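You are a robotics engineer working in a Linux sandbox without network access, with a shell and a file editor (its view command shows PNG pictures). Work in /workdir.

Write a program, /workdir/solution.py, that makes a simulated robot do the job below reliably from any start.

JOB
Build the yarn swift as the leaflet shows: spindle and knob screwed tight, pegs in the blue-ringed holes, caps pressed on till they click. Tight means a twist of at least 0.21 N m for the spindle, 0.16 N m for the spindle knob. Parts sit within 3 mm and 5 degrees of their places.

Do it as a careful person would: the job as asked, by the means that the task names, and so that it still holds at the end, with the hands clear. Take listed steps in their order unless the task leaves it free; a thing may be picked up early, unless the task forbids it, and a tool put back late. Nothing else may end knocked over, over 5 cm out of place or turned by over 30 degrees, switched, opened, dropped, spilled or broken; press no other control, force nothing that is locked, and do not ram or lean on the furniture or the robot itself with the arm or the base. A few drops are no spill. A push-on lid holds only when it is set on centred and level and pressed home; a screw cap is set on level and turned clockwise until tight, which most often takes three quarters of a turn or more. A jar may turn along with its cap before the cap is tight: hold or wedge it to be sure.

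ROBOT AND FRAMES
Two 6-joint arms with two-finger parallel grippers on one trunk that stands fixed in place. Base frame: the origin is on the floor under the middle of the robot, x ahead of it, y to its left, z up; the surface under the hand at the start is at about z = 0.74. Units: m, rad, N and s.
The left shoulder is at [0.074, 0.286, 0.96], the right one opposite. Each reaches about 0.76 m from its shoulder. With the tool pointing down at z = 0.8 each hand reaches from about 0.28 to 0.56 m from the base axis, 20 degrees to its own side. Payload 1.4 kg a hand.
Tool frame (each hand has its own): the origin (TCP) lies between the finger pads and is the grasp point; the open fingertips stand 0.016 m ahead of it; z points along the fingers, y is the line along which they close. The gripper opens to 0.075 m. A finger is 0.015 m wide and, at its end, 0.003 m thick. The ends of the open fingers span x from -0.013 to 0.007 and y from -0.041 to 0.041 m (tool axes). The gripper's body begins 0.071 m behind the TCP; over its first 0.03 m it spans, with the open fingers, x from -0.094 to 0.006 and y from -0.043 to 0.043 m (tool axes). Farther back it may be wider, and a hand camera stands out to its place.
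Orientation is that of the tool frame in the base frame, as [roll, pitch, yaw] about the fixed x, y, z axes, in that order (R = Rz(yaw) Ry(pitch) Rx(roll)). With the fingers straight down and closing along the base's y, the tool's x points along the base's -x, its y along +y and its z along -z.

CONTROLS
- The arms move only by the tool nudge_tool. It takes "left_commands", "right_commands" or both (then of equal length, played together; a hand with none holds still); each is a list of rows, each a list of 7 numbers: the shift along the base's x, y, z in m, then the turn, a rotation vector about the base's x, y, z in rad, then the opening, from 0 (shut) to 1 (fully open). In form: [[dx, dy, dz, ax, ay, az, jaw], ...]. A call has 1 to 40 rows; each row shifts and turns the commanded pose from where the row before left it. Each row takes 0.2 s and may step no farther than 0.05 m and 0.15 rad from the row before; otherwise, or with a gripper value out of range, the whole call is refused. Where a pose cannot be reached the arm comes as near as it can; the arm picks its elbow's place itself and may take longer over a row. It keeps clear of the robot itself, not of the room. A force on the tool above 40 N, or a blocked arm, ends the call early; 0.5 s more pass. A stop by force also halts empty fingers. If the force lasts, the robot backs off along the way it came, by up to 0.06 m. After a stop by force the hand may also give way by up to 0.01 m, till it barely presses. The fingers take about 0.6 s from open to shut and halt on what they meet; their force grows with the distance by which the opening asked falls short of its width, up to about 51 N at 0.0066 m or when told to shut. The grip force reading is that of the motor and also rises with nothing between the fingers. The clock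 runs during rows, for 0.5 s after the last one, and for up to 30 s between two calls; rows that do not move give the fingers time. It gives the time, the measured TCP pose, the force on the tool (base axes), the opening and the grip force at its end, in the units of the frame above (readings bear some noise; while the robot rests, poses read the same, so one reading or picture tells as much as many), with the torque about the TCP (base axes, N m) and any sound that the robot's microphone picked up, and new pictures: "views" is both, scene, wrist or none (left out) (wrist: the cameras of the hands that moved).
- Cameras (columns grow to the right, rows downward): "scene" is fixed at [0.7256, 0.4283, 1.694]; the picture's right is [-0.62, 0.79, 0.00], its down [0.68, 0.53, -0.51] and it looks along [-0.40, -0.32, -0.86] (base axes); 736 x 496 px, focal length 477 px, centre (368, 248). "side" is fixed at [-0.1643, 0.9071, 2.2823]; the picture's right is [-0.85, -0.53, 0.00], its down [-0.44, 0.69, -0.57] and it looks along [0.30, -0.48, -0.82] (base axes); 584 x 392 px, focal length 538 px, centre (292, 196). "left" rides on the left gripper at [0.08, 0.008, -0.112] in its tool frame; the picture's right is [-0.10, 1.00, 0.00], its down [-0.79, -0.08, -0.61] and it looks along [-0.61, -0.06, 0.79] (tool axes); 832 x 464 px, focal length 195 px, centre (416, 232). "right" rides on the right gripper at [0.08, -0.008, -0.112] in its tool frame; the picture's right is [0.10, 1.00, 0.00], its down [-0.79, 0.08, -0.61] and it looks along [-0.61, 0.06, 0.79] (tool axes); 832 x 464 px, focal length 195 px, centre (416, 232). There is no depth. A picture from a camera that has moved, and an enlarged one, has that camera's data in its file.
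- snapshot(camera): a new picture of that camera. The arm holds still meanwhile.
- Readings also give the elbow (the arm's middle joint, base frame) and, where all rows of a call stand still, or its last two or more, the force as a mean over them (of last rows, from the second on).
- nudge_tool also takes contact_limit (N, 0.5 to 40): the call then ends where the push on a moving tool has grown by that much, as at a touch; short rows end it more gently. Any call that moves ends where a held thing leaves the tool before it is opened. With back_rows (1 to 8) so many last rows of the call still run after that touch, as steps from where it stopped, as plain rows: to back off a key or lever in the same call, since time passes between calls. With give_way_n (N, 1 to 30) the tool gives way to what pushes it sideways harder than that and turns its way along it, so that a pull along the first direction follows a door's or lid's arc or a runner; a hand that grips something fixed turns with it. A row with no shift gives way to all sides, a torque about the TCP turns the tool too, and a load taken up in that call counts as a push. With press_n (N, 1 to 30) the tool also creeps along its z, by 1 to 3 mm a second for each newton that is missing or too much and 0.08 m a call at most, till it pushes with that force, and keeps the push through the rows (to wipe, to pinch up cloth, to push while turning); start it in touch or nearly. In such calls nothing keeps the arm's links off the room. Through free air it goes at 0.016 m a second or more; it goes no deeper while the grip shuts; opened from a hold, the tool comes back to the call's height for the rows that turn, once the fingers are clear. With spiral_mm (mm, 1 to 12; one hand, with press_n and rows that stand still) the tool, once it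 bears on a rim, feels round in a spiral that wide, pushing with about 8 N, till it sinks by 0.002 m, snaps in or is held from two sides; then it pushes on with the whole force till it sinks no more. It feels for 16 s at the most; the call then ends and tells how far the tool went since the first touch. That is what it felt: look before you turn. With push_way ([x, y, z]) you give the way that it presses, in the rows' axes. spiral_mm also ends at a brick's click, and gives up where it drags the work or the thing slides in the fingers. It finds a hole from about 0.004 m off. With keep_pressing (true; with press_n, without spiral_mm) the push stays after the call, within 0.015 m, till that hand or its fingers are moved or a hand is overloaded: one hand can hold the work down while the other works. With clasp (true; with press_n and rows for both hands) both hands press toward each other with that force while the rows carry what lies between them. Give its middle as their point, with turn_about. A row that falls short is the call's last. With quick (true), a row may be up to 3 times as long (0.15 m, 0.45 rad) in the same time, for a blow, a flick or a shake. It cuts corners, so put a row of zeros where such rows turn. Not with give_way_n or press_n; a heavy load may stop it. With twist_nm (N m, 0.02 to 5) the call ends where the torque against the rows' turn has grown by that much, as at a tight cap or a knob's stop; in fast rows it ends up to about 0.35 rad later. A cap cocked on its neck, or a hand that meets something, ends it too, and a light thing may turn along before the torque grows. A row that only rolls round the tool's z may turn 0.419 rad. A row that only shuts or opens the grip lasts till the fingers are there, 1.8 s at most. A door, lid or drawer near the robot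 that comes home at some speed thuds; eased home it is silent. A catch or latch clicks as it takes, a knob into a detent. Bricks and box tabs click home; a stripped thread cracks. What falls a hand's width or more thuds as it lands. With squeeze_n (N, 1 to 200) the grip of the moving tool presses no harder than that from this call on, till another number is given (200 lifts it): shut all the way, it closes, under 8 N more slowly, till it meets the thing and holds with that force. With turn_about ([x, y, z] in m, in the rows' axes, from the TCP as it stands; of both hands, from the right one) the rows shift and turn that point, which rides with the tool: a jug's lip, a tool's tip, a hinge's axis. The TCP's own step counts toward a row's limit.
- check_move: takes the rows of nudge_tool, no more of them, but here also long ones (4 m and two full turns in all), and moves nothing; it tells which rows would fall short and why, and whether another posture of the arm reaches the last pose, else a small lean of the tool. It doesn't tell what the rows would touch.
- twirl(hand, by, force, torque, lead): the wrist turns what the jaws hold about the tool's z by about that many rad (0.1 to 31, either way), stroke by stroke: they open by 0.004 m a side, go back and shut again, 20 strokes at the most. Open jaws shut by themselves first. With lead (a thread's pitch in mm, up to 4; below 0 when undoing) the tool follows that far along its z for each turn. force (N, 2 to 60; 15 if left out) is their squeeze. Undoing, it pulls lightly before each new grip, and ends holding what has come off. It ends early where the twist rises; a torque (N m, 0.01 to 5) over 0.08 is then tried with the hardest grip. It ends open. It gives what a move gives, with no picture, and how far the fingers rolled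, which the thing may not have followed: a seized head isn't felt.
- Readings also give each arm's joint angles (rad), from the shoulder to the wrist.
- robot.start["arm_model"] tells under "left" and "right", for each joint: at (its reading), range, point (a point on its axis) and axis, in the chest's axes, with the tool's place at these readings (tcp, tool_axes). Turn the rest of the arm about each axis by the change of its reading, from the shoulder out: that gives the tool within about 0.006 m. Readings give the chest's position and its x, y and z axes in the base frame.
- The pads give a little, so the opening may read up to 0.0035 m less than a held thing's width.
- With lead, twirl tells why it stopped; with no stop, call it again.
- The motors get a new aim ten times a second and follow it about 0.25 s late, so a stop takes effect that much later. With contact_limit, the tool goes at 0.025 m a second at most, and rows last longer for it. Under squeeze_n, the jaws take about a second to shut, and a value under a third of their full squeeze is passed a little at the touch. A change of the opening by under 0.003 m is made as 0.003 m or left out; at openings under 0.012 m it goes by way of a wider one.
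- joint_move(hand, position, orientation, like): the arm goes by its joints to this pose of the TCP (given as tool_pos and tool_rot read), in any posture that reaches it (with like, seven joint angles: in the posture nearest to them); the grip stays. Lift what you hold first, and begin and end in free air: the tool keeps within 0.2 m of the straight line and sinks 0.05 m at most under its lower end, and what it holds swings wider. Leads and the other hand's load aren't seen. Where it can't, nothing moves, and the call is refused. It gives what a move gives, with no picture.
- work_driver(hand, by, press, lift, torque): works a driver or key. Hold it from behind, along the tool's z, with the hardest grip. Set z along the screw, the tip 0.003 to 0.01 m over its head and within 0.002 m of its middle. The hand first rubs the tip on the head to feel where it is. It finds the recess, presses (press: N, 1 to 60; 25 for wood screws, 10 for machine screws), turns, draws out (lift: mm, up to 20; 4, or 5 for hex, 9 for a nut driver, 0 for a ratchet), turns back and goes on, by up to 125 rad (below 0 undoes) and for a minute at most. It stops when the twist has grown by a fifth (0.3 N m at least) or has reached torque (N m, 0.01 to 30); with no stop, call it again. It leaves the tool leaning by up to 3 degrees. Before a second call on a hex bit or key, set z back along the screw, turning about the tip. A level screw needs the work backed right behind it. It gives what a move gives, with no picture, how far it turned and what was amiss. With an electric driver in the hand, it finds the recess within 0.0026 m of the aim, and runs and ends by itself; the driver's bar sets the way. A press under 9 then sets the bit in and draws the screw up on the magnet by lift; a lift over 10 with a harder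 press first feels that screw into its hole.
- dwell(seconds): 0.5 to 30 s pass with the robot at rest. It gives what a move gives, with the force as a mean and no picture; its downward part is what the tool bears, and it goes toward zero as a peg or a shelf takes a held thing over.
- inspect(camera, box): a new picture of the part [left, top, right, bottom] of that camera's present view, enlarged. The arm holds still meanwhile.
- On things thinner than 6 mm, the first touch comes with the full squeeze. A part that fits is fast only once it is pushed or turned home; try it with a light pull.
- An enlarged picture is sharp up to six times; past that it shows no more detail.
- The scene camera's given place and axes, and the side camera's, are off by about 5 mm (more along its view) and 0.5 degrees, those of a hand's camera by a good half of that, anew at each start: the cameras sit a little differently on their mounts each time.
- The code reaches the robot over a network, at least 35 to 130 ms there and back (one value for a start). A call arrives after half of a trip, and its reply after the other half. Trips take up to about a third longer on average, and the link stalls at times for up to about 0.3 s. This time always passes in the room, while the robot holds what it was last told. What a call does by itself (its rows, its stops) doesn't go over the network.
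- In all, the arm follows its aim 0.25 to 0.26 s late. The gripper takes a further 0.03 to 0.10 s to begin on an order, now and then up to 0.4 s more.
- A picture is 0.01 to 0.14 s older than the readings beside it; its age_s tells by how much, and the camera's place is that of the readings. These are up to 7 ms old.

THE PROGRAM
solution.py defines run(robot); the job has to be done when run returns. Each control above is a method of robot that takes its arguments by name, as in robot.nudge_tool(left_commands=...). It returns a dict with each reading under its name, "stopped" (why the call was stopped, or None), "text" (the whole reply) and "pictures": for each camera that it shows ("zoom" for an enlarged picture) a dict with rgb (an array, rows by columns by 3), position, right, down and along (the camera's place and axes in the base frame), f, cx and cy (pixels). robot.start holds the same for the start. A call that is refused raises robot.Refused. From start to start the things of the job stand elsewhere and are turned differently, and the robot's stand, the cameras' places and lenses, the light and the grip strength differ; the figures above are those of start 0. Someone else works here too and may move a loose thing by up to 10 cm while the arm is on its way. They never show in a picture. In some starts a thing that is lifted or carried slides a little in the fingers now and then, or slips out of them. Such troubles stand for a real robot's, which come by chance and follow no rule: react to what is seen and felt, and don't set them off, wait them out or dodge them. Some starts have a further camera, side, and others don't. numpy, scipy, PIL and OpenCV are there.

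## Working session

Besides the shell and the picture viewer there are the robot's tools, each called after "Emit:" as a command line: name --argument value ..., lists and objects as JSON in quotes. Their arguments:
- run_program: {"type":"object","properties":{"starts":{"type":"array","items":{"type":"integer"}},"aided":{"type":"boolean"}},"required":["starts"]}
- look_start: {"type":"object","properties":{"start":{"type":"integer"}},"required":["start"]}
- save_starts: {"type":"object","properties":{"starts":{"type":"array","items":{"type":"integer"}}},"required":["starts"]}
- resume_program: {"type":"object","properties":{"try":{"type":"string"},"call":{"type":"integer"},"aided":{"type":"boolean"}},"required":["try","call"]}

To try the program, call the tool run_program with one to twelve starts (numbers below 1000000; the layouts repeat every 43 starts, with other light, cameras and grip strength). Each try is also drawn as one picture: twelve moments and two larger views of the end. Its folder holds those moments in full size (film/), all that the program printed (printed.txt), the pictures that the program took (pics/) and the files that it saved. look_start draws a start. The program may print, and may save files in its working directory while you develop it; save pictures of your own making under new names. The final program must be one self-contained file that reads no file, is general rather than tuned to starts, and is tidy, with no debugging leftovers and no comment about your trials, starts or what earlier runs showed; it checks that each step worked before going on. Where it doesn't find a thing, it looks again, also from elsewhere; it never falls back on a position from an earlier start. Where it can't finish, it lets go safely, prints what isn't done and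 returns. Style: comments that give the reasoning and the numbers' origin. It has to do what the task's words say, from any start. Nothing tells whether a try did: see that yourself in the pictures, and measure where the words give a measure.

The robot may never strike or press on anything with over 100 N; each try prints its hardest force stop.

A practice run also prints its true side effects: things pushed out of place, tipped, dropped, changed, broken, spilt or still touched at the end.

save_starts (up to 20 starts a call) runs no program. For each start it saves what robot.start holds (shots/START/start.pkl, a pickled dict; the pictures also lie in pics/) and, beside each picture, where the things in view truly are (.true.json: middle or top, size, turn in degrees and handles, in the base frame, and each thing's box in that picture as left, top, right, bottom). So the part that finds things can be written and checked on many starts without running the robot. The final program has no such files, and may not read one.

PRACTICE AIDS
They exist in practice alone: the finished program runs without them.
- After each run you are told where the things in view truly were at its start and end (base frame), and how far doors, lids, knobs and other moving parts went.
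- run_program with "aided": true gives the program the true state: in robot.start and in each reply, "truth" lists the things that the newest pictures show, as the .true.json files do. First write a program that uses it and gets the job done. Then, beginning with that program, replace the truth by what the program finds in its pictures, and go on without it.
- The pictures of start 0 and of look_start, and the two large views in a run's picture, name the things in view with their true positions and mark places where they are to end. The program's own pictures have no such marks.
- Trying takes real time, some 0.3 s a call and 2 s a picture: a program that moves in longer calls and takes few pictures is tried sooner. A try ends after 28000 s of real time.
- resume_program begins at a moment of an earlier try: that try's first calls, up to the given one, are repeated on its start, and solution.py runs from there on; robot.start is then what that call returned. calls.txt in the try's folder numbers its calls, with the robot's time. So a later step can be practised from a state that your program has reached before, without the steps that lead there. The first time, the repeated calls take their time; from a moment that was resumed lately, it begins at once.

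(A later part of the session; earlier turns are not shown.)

```bash
cd /workdir; cat src/f_search.py src/h_survey.py
```

```text
# ---------------------------------------------------------------- finding things anywhere in a picture

TABLE_TOP = 0.74
# The tilts (degrees) at which each part comes to rest on a flat top, or leans on the edge of a plate.
TILTS = {SPINDLE: (0, 105), KNOB: (0, 52, 90, 180), BUSH: (0, 20), CAP: (0, 25, 90, 180), PEG: (90,),
         **dict.fromkeys((PALE_FOOT, DARK_FOOT, PALE_ARM, DARK_ARM), (0, 30, -30, 90, -90, 180))}


class Evidence:
    """For each pixel, at half size: how much better a colour would suit it than what is known to lie there.

    Once the table is known, the room beyond it doesn't count.
    """

    def __init__(self, picture, things):
        self.picture = picture
        width, height = picture.size // 2
        tones = tones_of(cv2.resize(picture.rgb[:height * 2, :width * 2], (width, height), interpolation=cv2.INTER_AREA))
        tones = tones.reshape(-1, 3)
        self.rays = picture.rays(np.stack(np.meshgrid(np.arange(width), np.arange(height)), -1).reshape(-1, 2) * 2 + 1)
        self.depth, owner, _, known, _ = trace(things + picture.robot, picture.camera.p, self.rays)

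        # Exposure and colour cast differ from picture to picture; the mat and the grey plates tell them.
        leeway = np.c_[np.full(len(PALETTE), 0.22), 0.04 + 0.22 * np.abs(PALETTE[:, 1:])].astype(np.float32)
        presumed = np.where(owner < 0, COLOUR["mat"] if not things else -1, known)
        offset = tones - PALETTE[presumed]
        plain = np.isin(presumed, [COLOUR["mat"], COLOUR["grey"]]) & (np.abs(offset / leeway[presumed])[:, 1:] < 1.7).all(1)
        palette = PALETTE + (np.median(offset[plain], 0) if plain.sum() > 50 else np.median(offset[:, 0]) * X)
        burnt_out = tones_of(np.full(3, 255))
        palette[palette[:, 0] > burnt_out[0]] = burnt_out
        self.cost = np.stack([np.log1p(np.square((tones - colour) / room) @ np.full(3, 1 / 3, np.float32))
                              for colour, room in zip(palette.astype(np.float32), leeway)], 1)
        self.unknown = self.cost.min(1) + 1
        self.standing = np.minimum(self.unknown, np.where(owner < 0, np.inf, self.cost[np.arange(len(known)), known]))
        self.depth[(owner >= len(things)) | ((known < 0) & bool(things))] = 0

    def add(self, body):
        depth, _, _, known, _ = trace([body], self.picture.camera.p, self.rays)
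        nearer = np.flatnonzero(depth < self.depth)
        self.depth[nearer] = depth[nearer] * (known[nearer] >= 0)
        self.standing[nearer] = np.minimum(self.unknown[nearer], self.cost[nearer, known[nearer]])

    def at(self, points, colours):
        """The gain at these points, from -0.5 to 1, and whether they would be seen."""
        picture = self.picture
        seen = apply(inv(picture.camera.T).astype(np.float32), points.astype(np.float32))
        width, height = picture.size // 2
        scale = np.float32(picture.f / 2) / np.maximum(seen[..., 2], 1e-3)
        column, row = ((seen[..., i] * scale + np.float32(picture.centre[i] / 2)).astype(np.int32) for i in (0, 1))
        inside = (column > 0) & (column < width) & (row > 0) & (row < height)
        index = (row * width + column) * inside
        inside &= np.sqrt(np.square(seen) @ np.ones(3, np.float32)) < self.depth[index] + 0.004
        return np.clip(self.standing[index] - self.cost[index, colours], -0.5, 1) * inside, inside


def support(views, points, colours):
    """How well the views bear out these colours at each row of points: each view adds 1 at best."""
    return np.sum([view.at(points, colours)[0].mean(-1) for view in views], 0)


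def yaws(first, last, step):
    return np.array([rot(Z * a * DEG) for a in np.arange(first, last + 0.1, step)])


def likely_poses(views, shape, turns, floors, count, random):
    """Distinct poses in which the shape, turned in one of these ways and on one of these floors, suits the views."""
    points, colours = shape.filling
    points = points - shape.bulk
    step = np.clip(np.sort(shape.high - shape.low)[1] / 3, 0.006, 0.05)
    grid = np.stack(np.meshgrid(np.arange(0.1, 1.0, step), np.arange(-0.8, 0.8, step)), -1).reshape(-1, 2)
    heights = -((shape.corners - shape.bulk) @ turns.transpose(0, 2, 1))[..., 2].min(1)

    # Only places near the shape's main colour are worth trying in every turn.
    places = np.vstack([np.c_[grid, np.full(len(grid), floor)] for floor in floors])
    around = random.normal(0, step, (12, 3)) * [1, 1, 0] + Z * heights.mean()
    promise = np.sum([view.at(places[:, None] + around, np.bincount(colours).argmax())[0].clip(0).sum(1) for view in views], 0)
    places = places[np.argsort(-promise)[:max(300, 200000 // (len(turns) * 60))]]
    middles = np.vstack([places + Z * height for height in heights])
    scores = np.concatenate([support(views, places[:, None] + Z * height + points[:60] @ turn.T, colours[:60])
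                             for turn, height in zip(turns, heights)])

    # Each of the best is bettered by drawing poses round it, ever closer, and taking the mean of the best.
    poses = []
    for _ in range(4 * count):
        if len(poses) == count or scores.max() <= 0:
            break
        middle, turn = middles[scores.argmax()], turns[scores.argmax() // len(places)]
        first = middle
        for size in (1, 0.8, 0.5, 0.3, 0.15):
            tries = middle + random.normal(0, size * (shape.high - shape.low) / 6, (60, 3)) @ turn.T * [1, 1, 0]
            spins = Rotation.from_rotvec(random.normal(0, size * 0.05, (60, 1)) * Z).as_matrix() @ turn
            top = np.argsort(-support(views, tries[:, None] + points @ spins.transpose(0, 2, 1), colours))[:6]
            middle, turn = tries[top].mean(0), Rotation.from_matrix(spins[top]).mean().as_matrix()
        for place in (first, middle):
            scores[np.all(np.abs((middles - place) @ turn) < (shape.high - shape.low) / 3 + step, 1)] = 0
        if all(norm(apply(T, shape.bulk) - middle) > 0.015 for T in poses):
            poses.append(pose(middle - turn @ shape.bulk, turn))
    return poses


def other_turns(shape, T):
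    """The poses in which a thing may rest where it was seen: rolled if a bar, tilted any way if round."""
    if shape.is_round:
        turns = [turn @ rot(Y * tilt * DEG) for tilt in TILTS[shape] for turn in yaws(0, 330 if tilt % 180 else 0, 30)]
    else:
        turns = [T[:3, :3] @ rot(X * roll * DEG) for roll in TILTS.get(shape, (0,))]
    return [pose(apply(T, shape.bulk) - turn @ shape.bulk, turn) for turn in turns]


def gaps_under(points, things):
    """How high each point is over the table or the plate under it."""
    eye = points.mean(0) + 10 * Z
    floors = [thing for thing in things if thing.shape in (TABLE, RACK, REST)]
    return np.minimum(trace(floors, eye, unit(points - eye))[0] - np.linalg.norm(points - eye, axis=1), points[:, 2] - TABLE_TOP)


def resting(body, things):
    """The body's pose at rest, and how sure that is: flat if it is then borne all round, else let down as it is."""
    if not 40 * DEG < angle(body.axis, Z) < 140 * DEG:
        T = turned(body.T, swing(body.axis, Z * np.sign(body.axis[2])), body.middle)
        points = apply(T, body.shape.points)
        points = points[points[:, 2] < points[:, 2].min() + 0.1 * MM]
        gaps = gaps_under(points, things)
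        borne = (points - body.middle)[gaps < gaps.min() + 1 * MM]
        around = np.sort(np.arctan2(borne[:, 1], borne[:, 0]))
        if np.diff(around, append=around[0] + 2 * np.pi).max() < 178 * DEG:
            return shifted(T, -Z * gaps.min()), spread(5, 0.7, 0.3, 3)
    return shifted(body.T, -Z * gaps_under(apply(body.T, body.shape.points), things).min()), spread(5, 0.7, 2, 3)


def overlap(a, b):
    """The share of one body's bulk that lies inside another."""
    points = apply(inv(b.T) @ a.T, a.shape.filling[0])
    return np.mean(np.any([solid.height(points).max(1) < 0 for solid in b.shape.solids], 0))


def settle(pictures, shape, T, cov, things):
    """The pose near T in which the shape's edges suit the pictures best: their matched share, and a body there."""
    def fitted(start, pictures, reaches, cov=cov):
        trial = Body("trial", shape, start, cov=cov)
        share, count = fit(pictures, [trial], [trial], things + [trial], reaches)[trial]
        # Few edges prove little, a part seldom lies on its side or its back, and it never sinks into the table.
        seldom = angle(trial.axis, Z) > (135 if shape in (SPINDLE, KNOB, PEG) else 60) * DEG
        sunk = max(0, TABLE_TOP - apply(trial.T, shape.corners)[:, 2].min() - 0.03 * shape.radius)
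        return share * count / (count + 10) * (0.75 if seldom else 1) / (1 + (sunk / 0.01) ** 2), trial

    def sharpness(picture):
        distance = max(0.05, (T[:3, 3] - picture.camera.p) @ picture.camera.axis)
        return picture.holds(picture.project(T[:3, 3])) * picture.f / distance

    def share(trial):
        return trial[0]

    reaches = (8, 4, 2, 1) if shape.is_round else (40, 20, 10, 5, 2)
    best = fitted(T, pictures, reaches)
    if best[0] < (0.75 if shape.is_round else 0.6):
        nearest = sorted(pictures, key=sharpness)[-3:]
        starts = other_turns(shape, T if shape.is_round else best[1].T)
        trials = sorted((fitted(start, nearest, (8, 4)) for start in starts), key=share)
        other = max((fitted(trial.T, pictures, reaches[-4:]) for _, trial in trials[-4:]), key=share)
        best = other if other[0] > best[0] + 0.04 else best
    if shape in TILTS:
        T, cov = resting(best[1], things)
        trial = fitted(T, pictures, reaches[-3:], cov)
        best = trial if trial[0] > best[0] - 0.12 else best
    return best


def find(bench, views, bodies):
    """Seek bodies of one colour anywhere in the views, and give them the places that suit them best together."""
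    options = {}
    for shape in dict.fromkeys(body.shape for body in bodies):
        if shape.is_round:
            turns = yaws(0, 170, 10) @ rot(Y * 90 * DEG) if shape is PEG else yaws(0, 0, 1)
            floors, cov = [TABLE_TOP, TABLE_TOP + RACK_PLATE], spread(6, 6, 15, 15)
        elif shape in TILTS:
            turns, floors, cov = yaws(0, 175, 5), [TABLE_TOP, TABLE_TOP + REST.high[2]], spread(25, 8, 8, 4)
        else:
            turns, floors, cov = yaws(-30, 30, 5), [TABLE_TOP], spread(25, 0.3, 0.1, 4)
        options[shape] = [(0.1, None)]
        for T in likely_poses(views, shape, turns, floors, 2 + len(bodies), bench.random):
            share, trial = settle([view.picture for view in views], shape, T, cov, bench.things)
            points, colours = shape.filling
            gain, seen = np.sum([np.mean(view.at(apply(trial.T, points), colours), 1) for view in views], 0)
            if max(overlap(trial, body) for body in bench.things) < 0.3 or shape not in TILTS:
                options[shape].append((share * np.sqrt(max(0, gain) / (seen + 0.3)), trial))

    @functools.cache
    def apart(a, b):
        return None in (a, b) or max(overlap(a, b), overlap(b, a)) < 0.15

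    choices = [choice for choice in itertools.product(*(options[body.shape] for body in bodies))
               if all(apart(a, b) for (_, a), (_, b) in itertools.combinations(choice, 2))]
    for body, (_, trial) in zip(bodies, max(choices, key=lambda choice: sum(score for score, _ in choice))):
        if trial:
            body.put(trial.T, trial.cov + spread(2, 0.5, 0.2, 0.5))
            body.play = trial.play
            bench.things.append(body)
            for view in views:
                view.add(body)


# ---------------------------------------------------------------- the survey

# Readings of the left arm (the right one mirrors them): folded out of the way, and four views that
# cover its half of the table from 0.2 m above the pegs and turn every joint.
PARKED = np.array([1.0, -0.25, 2.0, 1.25, 0, 0])
VIEWS = np.array([[0.0, -0.25, 1.85, 1.2, 0, 0], [0.15, 0.3, 1.45, 1.2, 0.3, 1.5],
                  [-0.2, 0.25, 1.55, 1.25, -0.3, -1.5], [-0.8, 0.0, 1.75, 0.9, 0, 0.6]])


class Kit:
    """The parts of the swift, and the other things on the table."""

    def __init__(self):
        self.pale_foot, self.dark_foot = Body("pale foot", PALE_FOOT), Body("dark foot", DARK_FOOT)
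        self.pale_arm, self.dark_arm = Body("pale arm", PALE_ARM), Body("dark arm", DARK_ARM)
        self.spindle, self.bush, self.knob = Body("spindle", SPINDLE), Body("bush", BUSH), Body("knob", KNOB)
        self.pegs, self.caps = [Body("peg", PEG) for _ in range(4)], [Body("cap", CAP) for _ in range(4)]
        self.rack, self.rest, self.leaflet = Body("rack", FULL_RACK), Body("rest", REST), Body("leaflet", LEAFLET)


def park(bench, arm):
    if norm(arm.q - PARKED * arm.mirror) > 0.05:
        bench.travel(arm, PARKED * arm.mirror)


def find_table(picture):
    """The table lies where its mat takes in the most green, counted in squares of a centimetre."""
    grid = np.stack(np.meshgrid(np.arange(0, 1.4, 0.01), np.arange(-1.2, 1.2, 0.01), TABLE_TOP), -1)[:, :, 0]
    green = Evidence(picture, []).at(grid, COLOUR["mat"])[0].clip(-0.15)
    taken_in = cv2.boxFilter(green, -1, tuple(np.round(TABLE.solids[0].corners.max(0)[:2] * 200).astype(int)),
                             borderType=cv2.BORDER_CONSTANT)
    table = Body("table", TABLE, pose(grid.reshape(-1, 3)[taken_in.argmax()]), cov=spread(20, 0.3, 0.02, 0.5))
    if fit([picture], [table], [table, picture.camera], [table], (30, 15, 8, 4, 2))[table][0] < 0.3:
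        raise Trouble("the table's edges weren't found")
    return table


def tour(bench, arm, views, reaches):
    """Take a picture at each view and learn the arm's errors from it. Returns them, placed by all that was learnt."""
    stills = []
    for view in views:
        bench.travel(arm, view * arm.mirror)
        picture = bench.picture(arm.side)
        fit([picture], bench.things, [arm.camera], bench.things, reaches[2 * bool(stills):])
        arm.learn()
        stills.append((arm.q, picture.keep()))
    for q, picture in stills:
        picture.camera.put(arm.true_tcp(q) @ stepped(arm.mount, arm.error[MOUNT]), spread(4, 4, 0.6, 0.6))
    park(bench, arm)
    return [picture for _, picture in stills]


def other_views(bench, arm):
    return tour(bench, arm, VIEWS[1:] + bench.random.uniform(-0.15, 0.15, (3, 6)) * [2, 0.5, 0.5, 1, 1, 2], (12, 8, 5, 3, 2))


def find_groups(bench, pictures, groups, least):
    """Find what is missing of these groups, then fit all things and cameras together and drop the poor matches."""
    views = [Evidence(picture, bench.things) for picture in pictures]
    for group in groups:
        find(bench, views, [body for body in group if body not in bench.things])
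    found = [body for group in groups for body in group if body in bench.things]
    for picture in pictures:
        picture.camera.cov = spread(4, 4, 0.6, 0.6)
    matches = fit(pictures, bench.things, found + [picture.camera for picture in pictures], bench.things, (8, 5, 3, 2))
    print(' '.join(f'{b.name} {matches[b][0]:.2f}' for b in found))  #dbg
    for body in found:
        if matches[body][0] < least:
            bench.things.remove(body)
    return [body for group in groups for body in group if body not in bench.things]


def survey(bench, kit):
    """The table, as the scene camera sees it, is the frame in which all else is measured."""
    for arm in bench.arms:
        park(bench, arm)
    pictures = [bench.picture("scene")]
    bench.things, kit.rack.shape = [find_table(pictures[0])], FULL_RACK
    for arm in bench.arms:
        pictures += tour(bench, arm, VIEWS, (80, 50, 30, 15, 8, 4, 2))

    def find_all(groups, needless=()):
        # The second round has better placed cameras; the later ones have new views as well.
        for number, least in enumerate((0.64, 0.6, 0.5, 0.35)):
            if number > 1:
                pictures.extend(picture for arm in bench.arms for picture in other_views(bench, arm))
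            missing = [body for body in find_groups(bench, pictures, groups, least) if not number or body not in needless]
            if not missing:
                return
        raise Trouble(f"the {missing[0].name} wasn't found")

    find_all([[kit.leaflet], [kit.rack], [kit.pale_foot, kit.pale_arm], [kit.dark_foot, kit.dark_arm], [kit.rest]], [kit.rest])
    kit.rack.shape = RACK
    for peg, hole in zip(kit.pegs, RACK_HOLES):
        peg.put(kit.rack.T @ pose(hole), spread(2, 1, 2, 2))
    bench.things += kit.pegs
    find_all([kit.caps, [kit.bush], [kit.spindle, kit.knob]])
```

```bash
cd /workdir; cat src/i_plan.py src/j_hands.py
```

```text
# ---------------------------------------------------------------- choosing grips and places

@functools.cache
def grips(shape):
    """Ways to hold a part: the hand's poses in its frame, and a cost for the less firm ones.

    A round part is taken at heights (mm) on its axis. A bar is taken just beside its notch, where the fingers
    clear the bar that crosses it, or farther out if need be; 9 or 4 mm deep; from its top or from a side.
    The hand may lean about the line between its pads.
    """
    options = []
    if shape.is_round:
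        heights = {SPINDLE: (10, 32), BUSH: (6,), KNOB: (16,), CAP: (10,), PEG: (80, 60)}[shape]
        for z, lean in itertools.product(heights, np.arange(-165, 181, 15) * DEG):
            # The fingertips stay 2.8 mm short of the part's far end, on which it may be standing.
            tips = 2.8 + 7.5 * abs(np.cos(lean)) + 6 * abs(np.sin(lean))
            z = max(z, tips) if np.cos(lean) > 0 else min(z, shape.high[2] / MM - tips)
            options.append((pose(Z * z * MM, rot(Y * lean) @ DOWN), 0))
            # A part that lies by a plate's edge may leave room for the fingers only 4 mm higher up.
            if abs(np.cos(lean)) < 0.75:
                options.append((options[-1][0] @ pose(-Z * 0.004), 1.5))
    else:
        section = shape.solids[0].corners.max(0) - shape.solids[0].middle
        for (x, cost), (roll, depth), lean in itertools.product(
                ((33, 0), (-46, 0.2), (60, 0.8), (-70, 1), (-100, 2.5)), ((0, 9), (0, 4), (90, 12), (-90, 12)), np.arange(-45, 46, 15) * DEG):
            top = section[1 if roll else 2]
            z = max(top - depth * MM, (2.8 + 7.5 * np.cos(lean) + 6 * abs(np.sin(lean))) * MM - top)
            options.append((pose(Z * section[2], rot(X * roll * DEG)) @ pose([x * MM, 0, z], rot(Y * lean) @ DOWN), cost + 0.8 * (depth < 5)))
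    holds, costs = np.array([pad @ pose(-PAD) for pad, _ in options]), np.array([cost for _, cost in options])
    # Nothing but the pads may meet the part.
    free = [room([Body("hand", hand_shape(round(width_of(shape, hold) / MM) + 3), hold)], [Body("part", shape)], 0.01) > 0.5 * MM for hold in holds]
    return holds[free], costs[free]


def width_of(shape, hold):
    """How wide the part is where the pads of this hold meet it."""
    if not shape.is_round:
        return np.ptp(shape.solids[0].corners[:, np.abs(hold[:3, 1]).argmax()])
    z = apply(hold, PAD)[2]
    return 2 * max([solid.corners[:, 1].max() for solid in shape.solids
                    if solid.corners[:, 2].min() < z + 5 * MM and solid.corners[:, 2].max() > z - 5 * MM], default=0)


def spins(shape):
    """The turns about its z that leave a part as it was, clockwise from above."""
    return np.array([flat(np.zeros(3), -a) for a in np.arange(0, 360, 15 if shape.is_round else 180) * DEG])


def nearest_spin(shape, goal, T):
    """Of the poses that are as good as the goal, the one nearest to T."""
    if shape.is_round:
        return pose(goal[:3, 3], swing(T[:3, 2], goal[:3, 2]) @ T[:3, :3])
    return max(goal @ spins(shape), key=lambda option: option[:3, 0] @ T[:3, 0])


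def on_mat(table, points, margin):
    return np.all(np.abs(apply(inv(table.T), points))[:, :2] < TABLE.high[:2] - margin)


def lowest(poses, corners):
    """The lowest corner's height at each pose, given a row of poses and a set of corners for each hold."""
    return np.einsum("hsj,hcj->hsc", poses[..., 2, :3], corners).min(-1) + poses[..., 2, 3]


class Stances:
    """Hand poses of one arm, a row of them for each hold, and what each costs.

    Reach and the height above the table are worked out for all at once. Room among the obstacles, on
    the way down from rise above as well, is slow to work out, so that is done only when asked.
    """

    def __init__(self, arm, poses, costs, widths, obstacles, rise, sides=(0.004,)):
        self.arm, self.poses, self.widths, self.obstacles, self.sides = arm, poses, widths, obstacles, sides
        self.low, self.high = arm.joints_for(poses), arm.joints_for(backed_off(poses, rise))
        ease = np.minimum(slack(self.low), slack(self.high))
        corners = np.array([hand_shape(round((width + 2 * sides[-1]) / MM)).corners for width in widths])
        above = lowest(poses, corners) - TABLE_TOP
        tilt = np.arccos(np.clip(-poses[..., 2, 2], -1, 1))
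        self.costs = np.where((ease > 0.06) & (above > 0.8 * MM) & (tilt < 70 * DEG),
                              costs + 0.15 / np.abs(ease) + tilt ** 2 + 0.1 * self.low[..., 5] ** 2 + 1.5 * MM / np.abs(above), np.inf)
        self.openings = np.zeros(self.costs.shape)

    def check(self, hold, spin):
        """Add the cost of a tight squeeze, with the jaws opened less widely if that helps. False if done before."""
        if self.openings[hold, spin] or self.costs[hold, spin] == np.inf:
            return False
        low, high, options = self.low[hold, spin], self.high[hold, spin], []
        for side in self.sides:
            opening, gap = min(FULL_OPENING, self.widths[hold] + 2 * side), 0.01
            for share in (0, 0.25, 0.6, 1):
                gap = gap if gap < 1 * MM else room(self.arm.outline(low + (high - low) * share, opening)[:3], self.obstacles, gap)
            options.append((4 * MM / gap - 0.4 + (self.sides[0] - side) / (3 * MM) if gap >= 1 * MM else np.inf, opening))
            if options[-1][0] < 1.3:
                break
        cost, self.openings[hold, spin] = min(options)
        self.costs[hold, spin] += cost
        return True

    def best(self, hold=0):
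        """The cheapest checked stance of a hold: its cost, the hand's pose and the opening."""
        while self.check(hold, spin := self.costs[hold].argmin()):
            pass
        return self.costs[hold, spin], self.poses[hold, spin], self.openings[hold, spin]

    def stroke(self, hold=0):
        """The longest run of neighbouring stances, up to 150 degrees, that are all free."""
        count = self.costs.shape[1]
        for spin in range(count):
            self.check(hold, spin)
        runs = [list(itertools.takewhile(lambda spin: self.costs[hold, spin] < 5, np.arange(first, first + 11) % count))
                for first in range(count)]
        return max(runs, key=lambda run: np.sum(1 / self.costs[hold, run] + 1))


class Goal:
    """Where a part is to go: a pose on a target body, and the play that it has there.

    They first touch at the height entry above that; a thread or a snap holds the part up at the height
    catch. A screw is to be tightened to twist (N m).
    """

    def __init__(self, target, local, entry=0.0, catch=0.0, twist=0.0, play=None):
        self.target, self.local, self.entry, self.catch, self.twist, self.play = target, local, entry, catch, twist, play

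    @property
    def T(self):
        return self.target.T @ self.local


class Plan:
    """The cheapest way to bring a part to its goal, setting it down on the way where one grip won't do.

    Setting down passes a part from hand to hand, turns it, or stands it up: let go within 20 degrees
    of a resting tilt, it rights itself. A bar would tip onto its side only beyond 59 degrees, so it is given 40.
    """

    def __init__(self, bench, body, goal):
        self.bench, self.body, self.shape, self.goal = bench, body, body.shape, goal
        self.holds, self.costs = grips(body.shape)
        self.obstacles = [thing for thing in bench.things if not thing.rides_on(body)] + [bench.stand]
        self.at_goal = [self.giving(arm, self.holds) for arm in bench.arms]
        self.stops = []

    def stances(self, arm, poses, costs, holds, *more):
        return Stances(arm, poses, costs, [width_of(self.shape, hold) for hold in holds], self.obstacles, *more)

    def taking(self, arm, T):
        if self.shape.is_round:
            # This spin makes one pair of the stances close their fingers level.
            T = T @ flat(np.zeros(3), np.arctan2(T[2, 1], T[2, 0]))
        poses = T @ spins(self.shape) @ self.holds[:, None]
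        askew = np.abs(poses[..., 2, 1])
        return self.stances(arm, poses, self.costs[:, None] + np.where(askew < 0.7, 3 * askew ** 2, np.inf), self.holds, 0.05, (0.007, 0.003))

    def giving(self, arm, holds):
        stances = self.stances(arm, self.goal.T @ spins(self.shape) @ holds[:, None], 0, holds, self.goal.entry + 0.015)
        if self.goal.twist:
            # Screwing takes the head from straight above, and room for strokes of 60 degrees at least.
            for number, hold in enumerate(holds):
                upright = angle(hold[:3, 2], -Z) < 12 * DEG and stances.widths[number] > 0.03
                run = stances.stroke(number) if upright else []
                stances.costs[number] = np.inf
                if len(run) > 4:
                    stances.costs[number, run[0]] = 12 / len(run)
        return stances

    def setting(self, arm, holds, T):
        level = T @ spins(self.shape) @ holds[:, None]
        if self.shape.is_round:
            leans = (0,) if self.shape is PEG else (0, -10, 10, -20, 20)
            options = [(level @ pose(R=rot(Y * lean * DEG)), 0.2, abs(lean) / 12) for lean in leans]
        else:
            options = [(T @ spins(self.shape) @ pose(R=rot(X * roll * DEG)) @ holds[:, None], 0.8, abs(roll) / 10) for roll in (0, -40, 40)]
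        poses = np.hstack([poses for poses, _, _ in options])
        costs = np.hstack([np.where(np.abs(poses[..., 2, 1]) < askew, cost, np.inf) for poses, askew, cost in options])

        # Where the fingertips would meet the table first, the part may drop the last few millimetres.
        parts = poses @ np.linalg.inv(holds)[:, None]
        tips = np.array([hand_shape(round(width_of(self.shape, hold) / MM) + 8).corners for hold in holds])
        bottom = parts[..., 2, 3] + (parts[..., 2, :3] @ self.shape.corners.T).min(-1)
        drop = (bottom + 2 * MM - lowest(poses, tips)).clip(0)
        poses[..., :2, 3] += T[:2, 3] - parts[..., :2, 3]
        poses[..., 2, 3] += TABLE_TOP + drop - bottom
        return self.stances(arm, poses, costs + np.where(drop < 5 * MM, drop / (2.5 * MM), np.inf), holds, 0.04)

    def add_stops(self, count):
        """Draw resting poses on the open mat, at an easy distance from one of the arms, till there are so many."""
        bench, shape = self.bench, self.shape
        tilts = {SPINDLE: (0, 0, 105), KNOB: (0, 0, 90), CAP: (0, 0, 90), PEG: (90,)}.get(shape, (0,))
        for attempt in range(3000):
            if len(self.stops) >= count:
                break
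            turn = rot(Z * bench.random.uniform(0, 2 * np.pi)) @ rot(Y * bench.random.choice(tilts) * DEG)
            middle = bench.arms[attempt % 2].foot[:3, 3] + rot(Z * bench.random.uniform(-1.2, 1.2))[0] * bench.random.uniform(0.28, 0.5)
            middle[2] = TABLE_TOP - ((shape.corners - shape.middle) @ turn[2]).min()
            ghost = Body("ghost", shape, pose(middle - turn @ shape.middle, turn))
            margin = 0.05 - attempt * 1e-5
            if on_mat(self.obstacles[0], apply(ghost.T, shape.corners), margin) and room([ghost], self.obstacles[1:], margin) >= margin:
                self.stops.append((ghost.T, [self.setting(arm, self.holds, ghost.T) for arm in bench.arms],
                                   [self.taking(arm, ghost.T) for arm in bench.arms]))

    # A route is its cost and a chain of (stances, hold): taking, setting down, taking again, ..., giving.

    def route_by(self, takings, held):
        return min(((3 + cost + routes[hold][0], [(stances, hold)] + routes[hold][1]) for stances, routes in zip(takings, held)
                    for hold, cost in enumerate(stances.costs.min(1))), key=lambda route: route[0])

    def routes(self):
        """The best routes to the goal from each arm and hold, and from each stop."""
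        held = [[(cost, [(stances, hold)]) for hold, cost in enumerate(stances.costs.min(1))] for stances in self.at_goal]
        for _ in range(3):
            lying = [self.route_by(takings, held) for _, _, takings in self.stops]
            for (_, settings, _), (rest, chain) in zip(self.stops, lying):
                for stances, routes in zip(settings, held):
                    costs = stances.costs.min(1) + rest
                    for hold in np.flatnonzero(costs < [route[0] for route in routes]):
                        routes[hold] = costs[hold], [(stances, hold)] + chain
        return held, lying

    def search(self, best_route):
        """Check the route that seems best till it stays so; where it is dear, draw more stops and try again."""
        for count, content in ((0, 10), (20, 18), (50, 28), (100, 1000)):
            self.add_stops(count)
            while True:
                cost, chain = best_route()
                if cost > content:
                    break
                if not any([stances.check(hold, stances.costs[hold].argmin()) for stances, hold in chain]):
                    print(f"plan {self.body.name} {cost:.1f} stops {len(self.stops)}", [(st.arm.side[0], h, round(angle(st.poses[h, st.costs[h].argmin()][:3, 2], -Z) / DEG), round(st.costs[h].min(), 1).item()) for st, h in chain])  #dbg
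                    return chain[0]
        raise Trouble(f"no grip brings the {self.body.name} to its place")

    def first_grip(self):
        """The arm, the hand's pose and the opening with which to take the part from where it lies."""
        takings = [self.taking(arm, self.body.T) for arm in self.bench.arms]
        stances, hold = self.search(lambda: self.route_by(takings, self.routes()[0]))
        return stances.arm, *stances.best(hold)[1:]

    def any_stop(self, arm):
        """The hand's pose at which to set down what it holds, when nothing more is to be done with it."""
        self.add_stops(30)
        cost, hand, _ = min((self.setting(arm, arm.grasp[None], T).best() for T, _, _ in self.stops), key=lambda best: best[0])
        if cost == np.inf:
            raise Trouble(f"no place to set the {self.body.name} down")
        return hand

    def next_place(self, arm):
        """For the hold that the arm really has: the hand's pose to go to, and whether that is at the goal."""
        holds = arm.grasp[None]
        giving, settings = self.giving(arm, holds), []

        def best_route():
            settings.extend(self.setting(arm, holds, T) for T, _, _ in self.stops[len(settings):])
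            return min([(giving.costs.min(), [(giving, 0)])] + [
                (stances.costs.min() + rest, [(stances, 0)] + chain) for stances, (rest, chain) in zip(settings, self.routes()[1])],
                key=lambda route: route[0])

        stances, _ = self.search(best_route)
        return stances.best()[1], stances is giving


# ---------------------------------------------------------------- taking, carrying and setting down

def examine(bench, arm, body):
    """Measure a loose part from close by. False if it isn't about where it was thought to be."""
    others = [thing for thing in bench.things if not thing.rides_on(body)]
    pictures = [bench.picture(arm.side)]
    fit(pictures, others, [arm.camera], bench.things, (10, 5, 2.5, 1.2))
    arm.learn()
    near = apply(body.T, body.shape.corners) if body.shape.is_round else body.middle[None]
    pictures += filter(None, [bench.zoom(arm.side, pictures[0], near, 0.02 if body.shape.is_round else 0.06)])
    share, trial = settle(pictures, body.shape, body.T, spread(8, 5, 10, 5), others)
    print(f"examine {body.name} {share:.2f} {off(trial.T, body.T)} tilt {angle(trial.axis, Z) / DEG:.0f}")  #dbg
    shot(pictures, [trial], others + [trial], "ex")  #dbg
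    if share > 0.5:
        body.put(trial.T)
        body.play = trial.play
    return share > 0.5


def draw_back(arm):
    if norm(arm.q - PARKED * arm.mirror) > 0.05:
        arm.rise(0.05)


def seek(bench, body):
    """Find a part that has moved, with all that rides on it: in what the cameras see now, then in ever more views."""
    print("seek", body.name)  #dbg
    for arm in bench.arms:
        draw_back(arm)
    before, play = body.T, body.play
    riders = [thing for thing in bench.things if thing.rides_on(body) and thing is not body]
    bench.things = [thing for thing in bench.things if not thing.rides_on(body)]
    if body.parent or not riders:
        body.goal = None
    body.attach(None)
    pictures = [bench.picture(arm.side).keep() for arm in bench.arms] + [bench.picture("scene")]
    for least in (0.6, 0.55, 0.45, 0.35):
        if not find_groups(bench, pictures, [[body]], least):
            if riders:
                body.put(nearest_spin(body.shape, body.T, before))
                body.play = play
                bench.things += riders
            return
        for arm in sorted(bench.arms, key=lambda arm: norm(arm.foot[:3, 3] - body.p)):
            park(bench, bench.other(arm))
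            pictures += other_views(bench, arm)
    bench.things += [body, *riders]
    raise Trouble(f"the {body.name} wasn't found")


def square_up(arm):
    """The pads centre and square what they hold: it can only slide between them and turn about their line."""
    body, hand = arm.held, arm.hand.T
    across, pad = hand[:3, 1], apply(hand, PAD)
    if body.shape.is_round:
        turn = swing(body.axis, body.axis - across * (across @ body.axis))
    else:
        turn = swing(max((*body.T[:3, 1:3].T, *-body.T[:3, 1:3].T), key=lambda face: face @ across), across)
    T = turned(body.T, turn, pad)
    body.put(shifted(T, across * (across @ (pad - apply(T, body.shape.solids[0].middle)))))
    axes, lever = arm.hand.local[:3, :3], body.local[:3, 3] - apply(arm.hand.local, PAD)
    carry = np.block([[axes, np.cross(axes.T, lever).T], [np.zeros((3, 3)), axes]])
    body.play = carry @ np.diag([3 * MM, 1 * MM, 3 * MM, 0.6 * DEG, 5 * DEG, 0.6 * DEG]) ** 2 @ carry.T


def look_in_hand(bench, arm, also=(), points=None):
    """Measure how the held part lies in the fingers, and where these other bodies are."""
    body = arm.held
    square_up(arm)
    before = body.local  #dbg
    shares = bench.look(arm, [body, *also], body.middle if points is None else points)
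    print(f"in hand {off(body.local, before)}", end=" ")  #dbg
    return shares


def grip(bench, plan):
    """Close the fingers on the part. Returns the arm that holds it, or None if it lay otherwise than was thought."""
    body = plan.body
    arm, hand, opening = plan.first_grip()
    hold = inv(body.T) @ hand
    park(bench, bench.other(arm))
    arm.opening = opening
    bench.travel(arm, arm.joints_for(backed_off(hand, 0.05)))
    for height in (0.022, 0):
        before = body.T
        if not examine(bench, arm, body):
            raise Lost(body)
        body.put(nearest_spin(body.shape, body.T, before))
        hand = body.T @ hold
        stance = plan.stances(arm, hand[None, None], 0, [hold], height + 0.02, ((opening - width_of(body.shape, hold)) / 2,))
        if norm(body.middle - apply(before, body.shape.middle)) > 0.015 or stance.best()[0] == np.inf:
            return None
        arm.line(backed_off(hand, height))
    if norm(arm.hand.p - hand[:3, 3]) > 1 * MM:
        arm.line(hand)
    print(f"at grip {off(arm.hand.T, hand)}", end=" ")  #dbg
    arm.jaws(0)
    print(f"width {arm.width / MM:.1f}")  #dbg
    if abs(arm.width - width_of(body.shape, hold)) > 0.005:
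        arm.jaws(opening)
        arm.rise(0.05)
        return None
    body.attach(arm.camera)
    arm.held = body
    square_up(arm)
    return arm


def let_go(arm, target=None):
    """Open the jaws and rise clear. The part now lies loose, or rides on the target."""
    body, side = arm.held, arm.width
    body.attach(target)
    arm.held = None
    arm.jaws(side + 0.01)
    top = apply(body.T, body.shape.corners)[:, 2].max()
    arm.rise(np.clip(top - arm.hand.p[2] + 0.03, 0.04, 0.07))


def set_down(bench, arm, hand):
    """Stand the held part on the table, with the hand at this pose."""
    body = arm.held
    bench.travel(arm, arm.joints_for(shifted(hand, Z * 0.03)))
    look_in_hand(bench, arm)
    T = hand @ inv(arm.grasp)
    if not body.shape.is_round and angle(T[:3, 2], Z) < 20 * DEG:
        hand = turned(hand, swing(T[:3, 2], Z), T[:3, 3])
    corners = np.vstack([apply(hand @ inv(arm.grasp), body.shape.corners), apply(hand, arm.hand.shape.corners) - Z * MM])
    hand = shifted(hand, Z * (TABLE_TOP - corners[:, 2].min()))
    arm.line(shifted(hand, Z * 0.006))
    arm.line(hand, 0.15, press=0.7)
    print(f"set down {off(arm.hand.T, hand)}")  #dbg
    let_go(arm)
    if angle(body.axis, Z) < 48 * DEG:
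        body.put(pose([*body.p[:2], TABLE_TOP], swing(body.axis, Z) @ body.T[:3, :3]))


def clear_hands(bench):
    """Set down what the hands hold, and fold the arms out of the way."""
    for arm in bench.arms:
        draw_back(arm)
        if arm.held:
            set_down(bench, arm, Plan(bench, arm.held, Goal(bench.things[0], np.eye(4))).any_stop(arm))
    for arm in bench.arms:
        park(bench, arm)


def fetch(bench, body, goal):
    """Bring the part to just above its goal, from wherever it is. Returns the arm that holds it."""
    if any(arm.held not in (None, body) for arm in bench.arms):
        clear_hands(bench)
    plan = Plan(bench, body, goal)
    for _ in range(12):
        arm = next((arm for arm in bench.arms if arm.held is body), None) or grip(bench, plan)
        if arm:
            arm.rise(0.05)
            look_in_hand(bench, arm)
            hand, at_goal = plan.next_place(arm)
            if at_goal:
                bench.travel(arm, arm.joints_for(shifted(hand, Z * (goal.entry + 0.015))))
                return arm
            set_down(bench, arm, hand)
    raise Trouble(f"the {body.name} couldn't be brought to its place")
```

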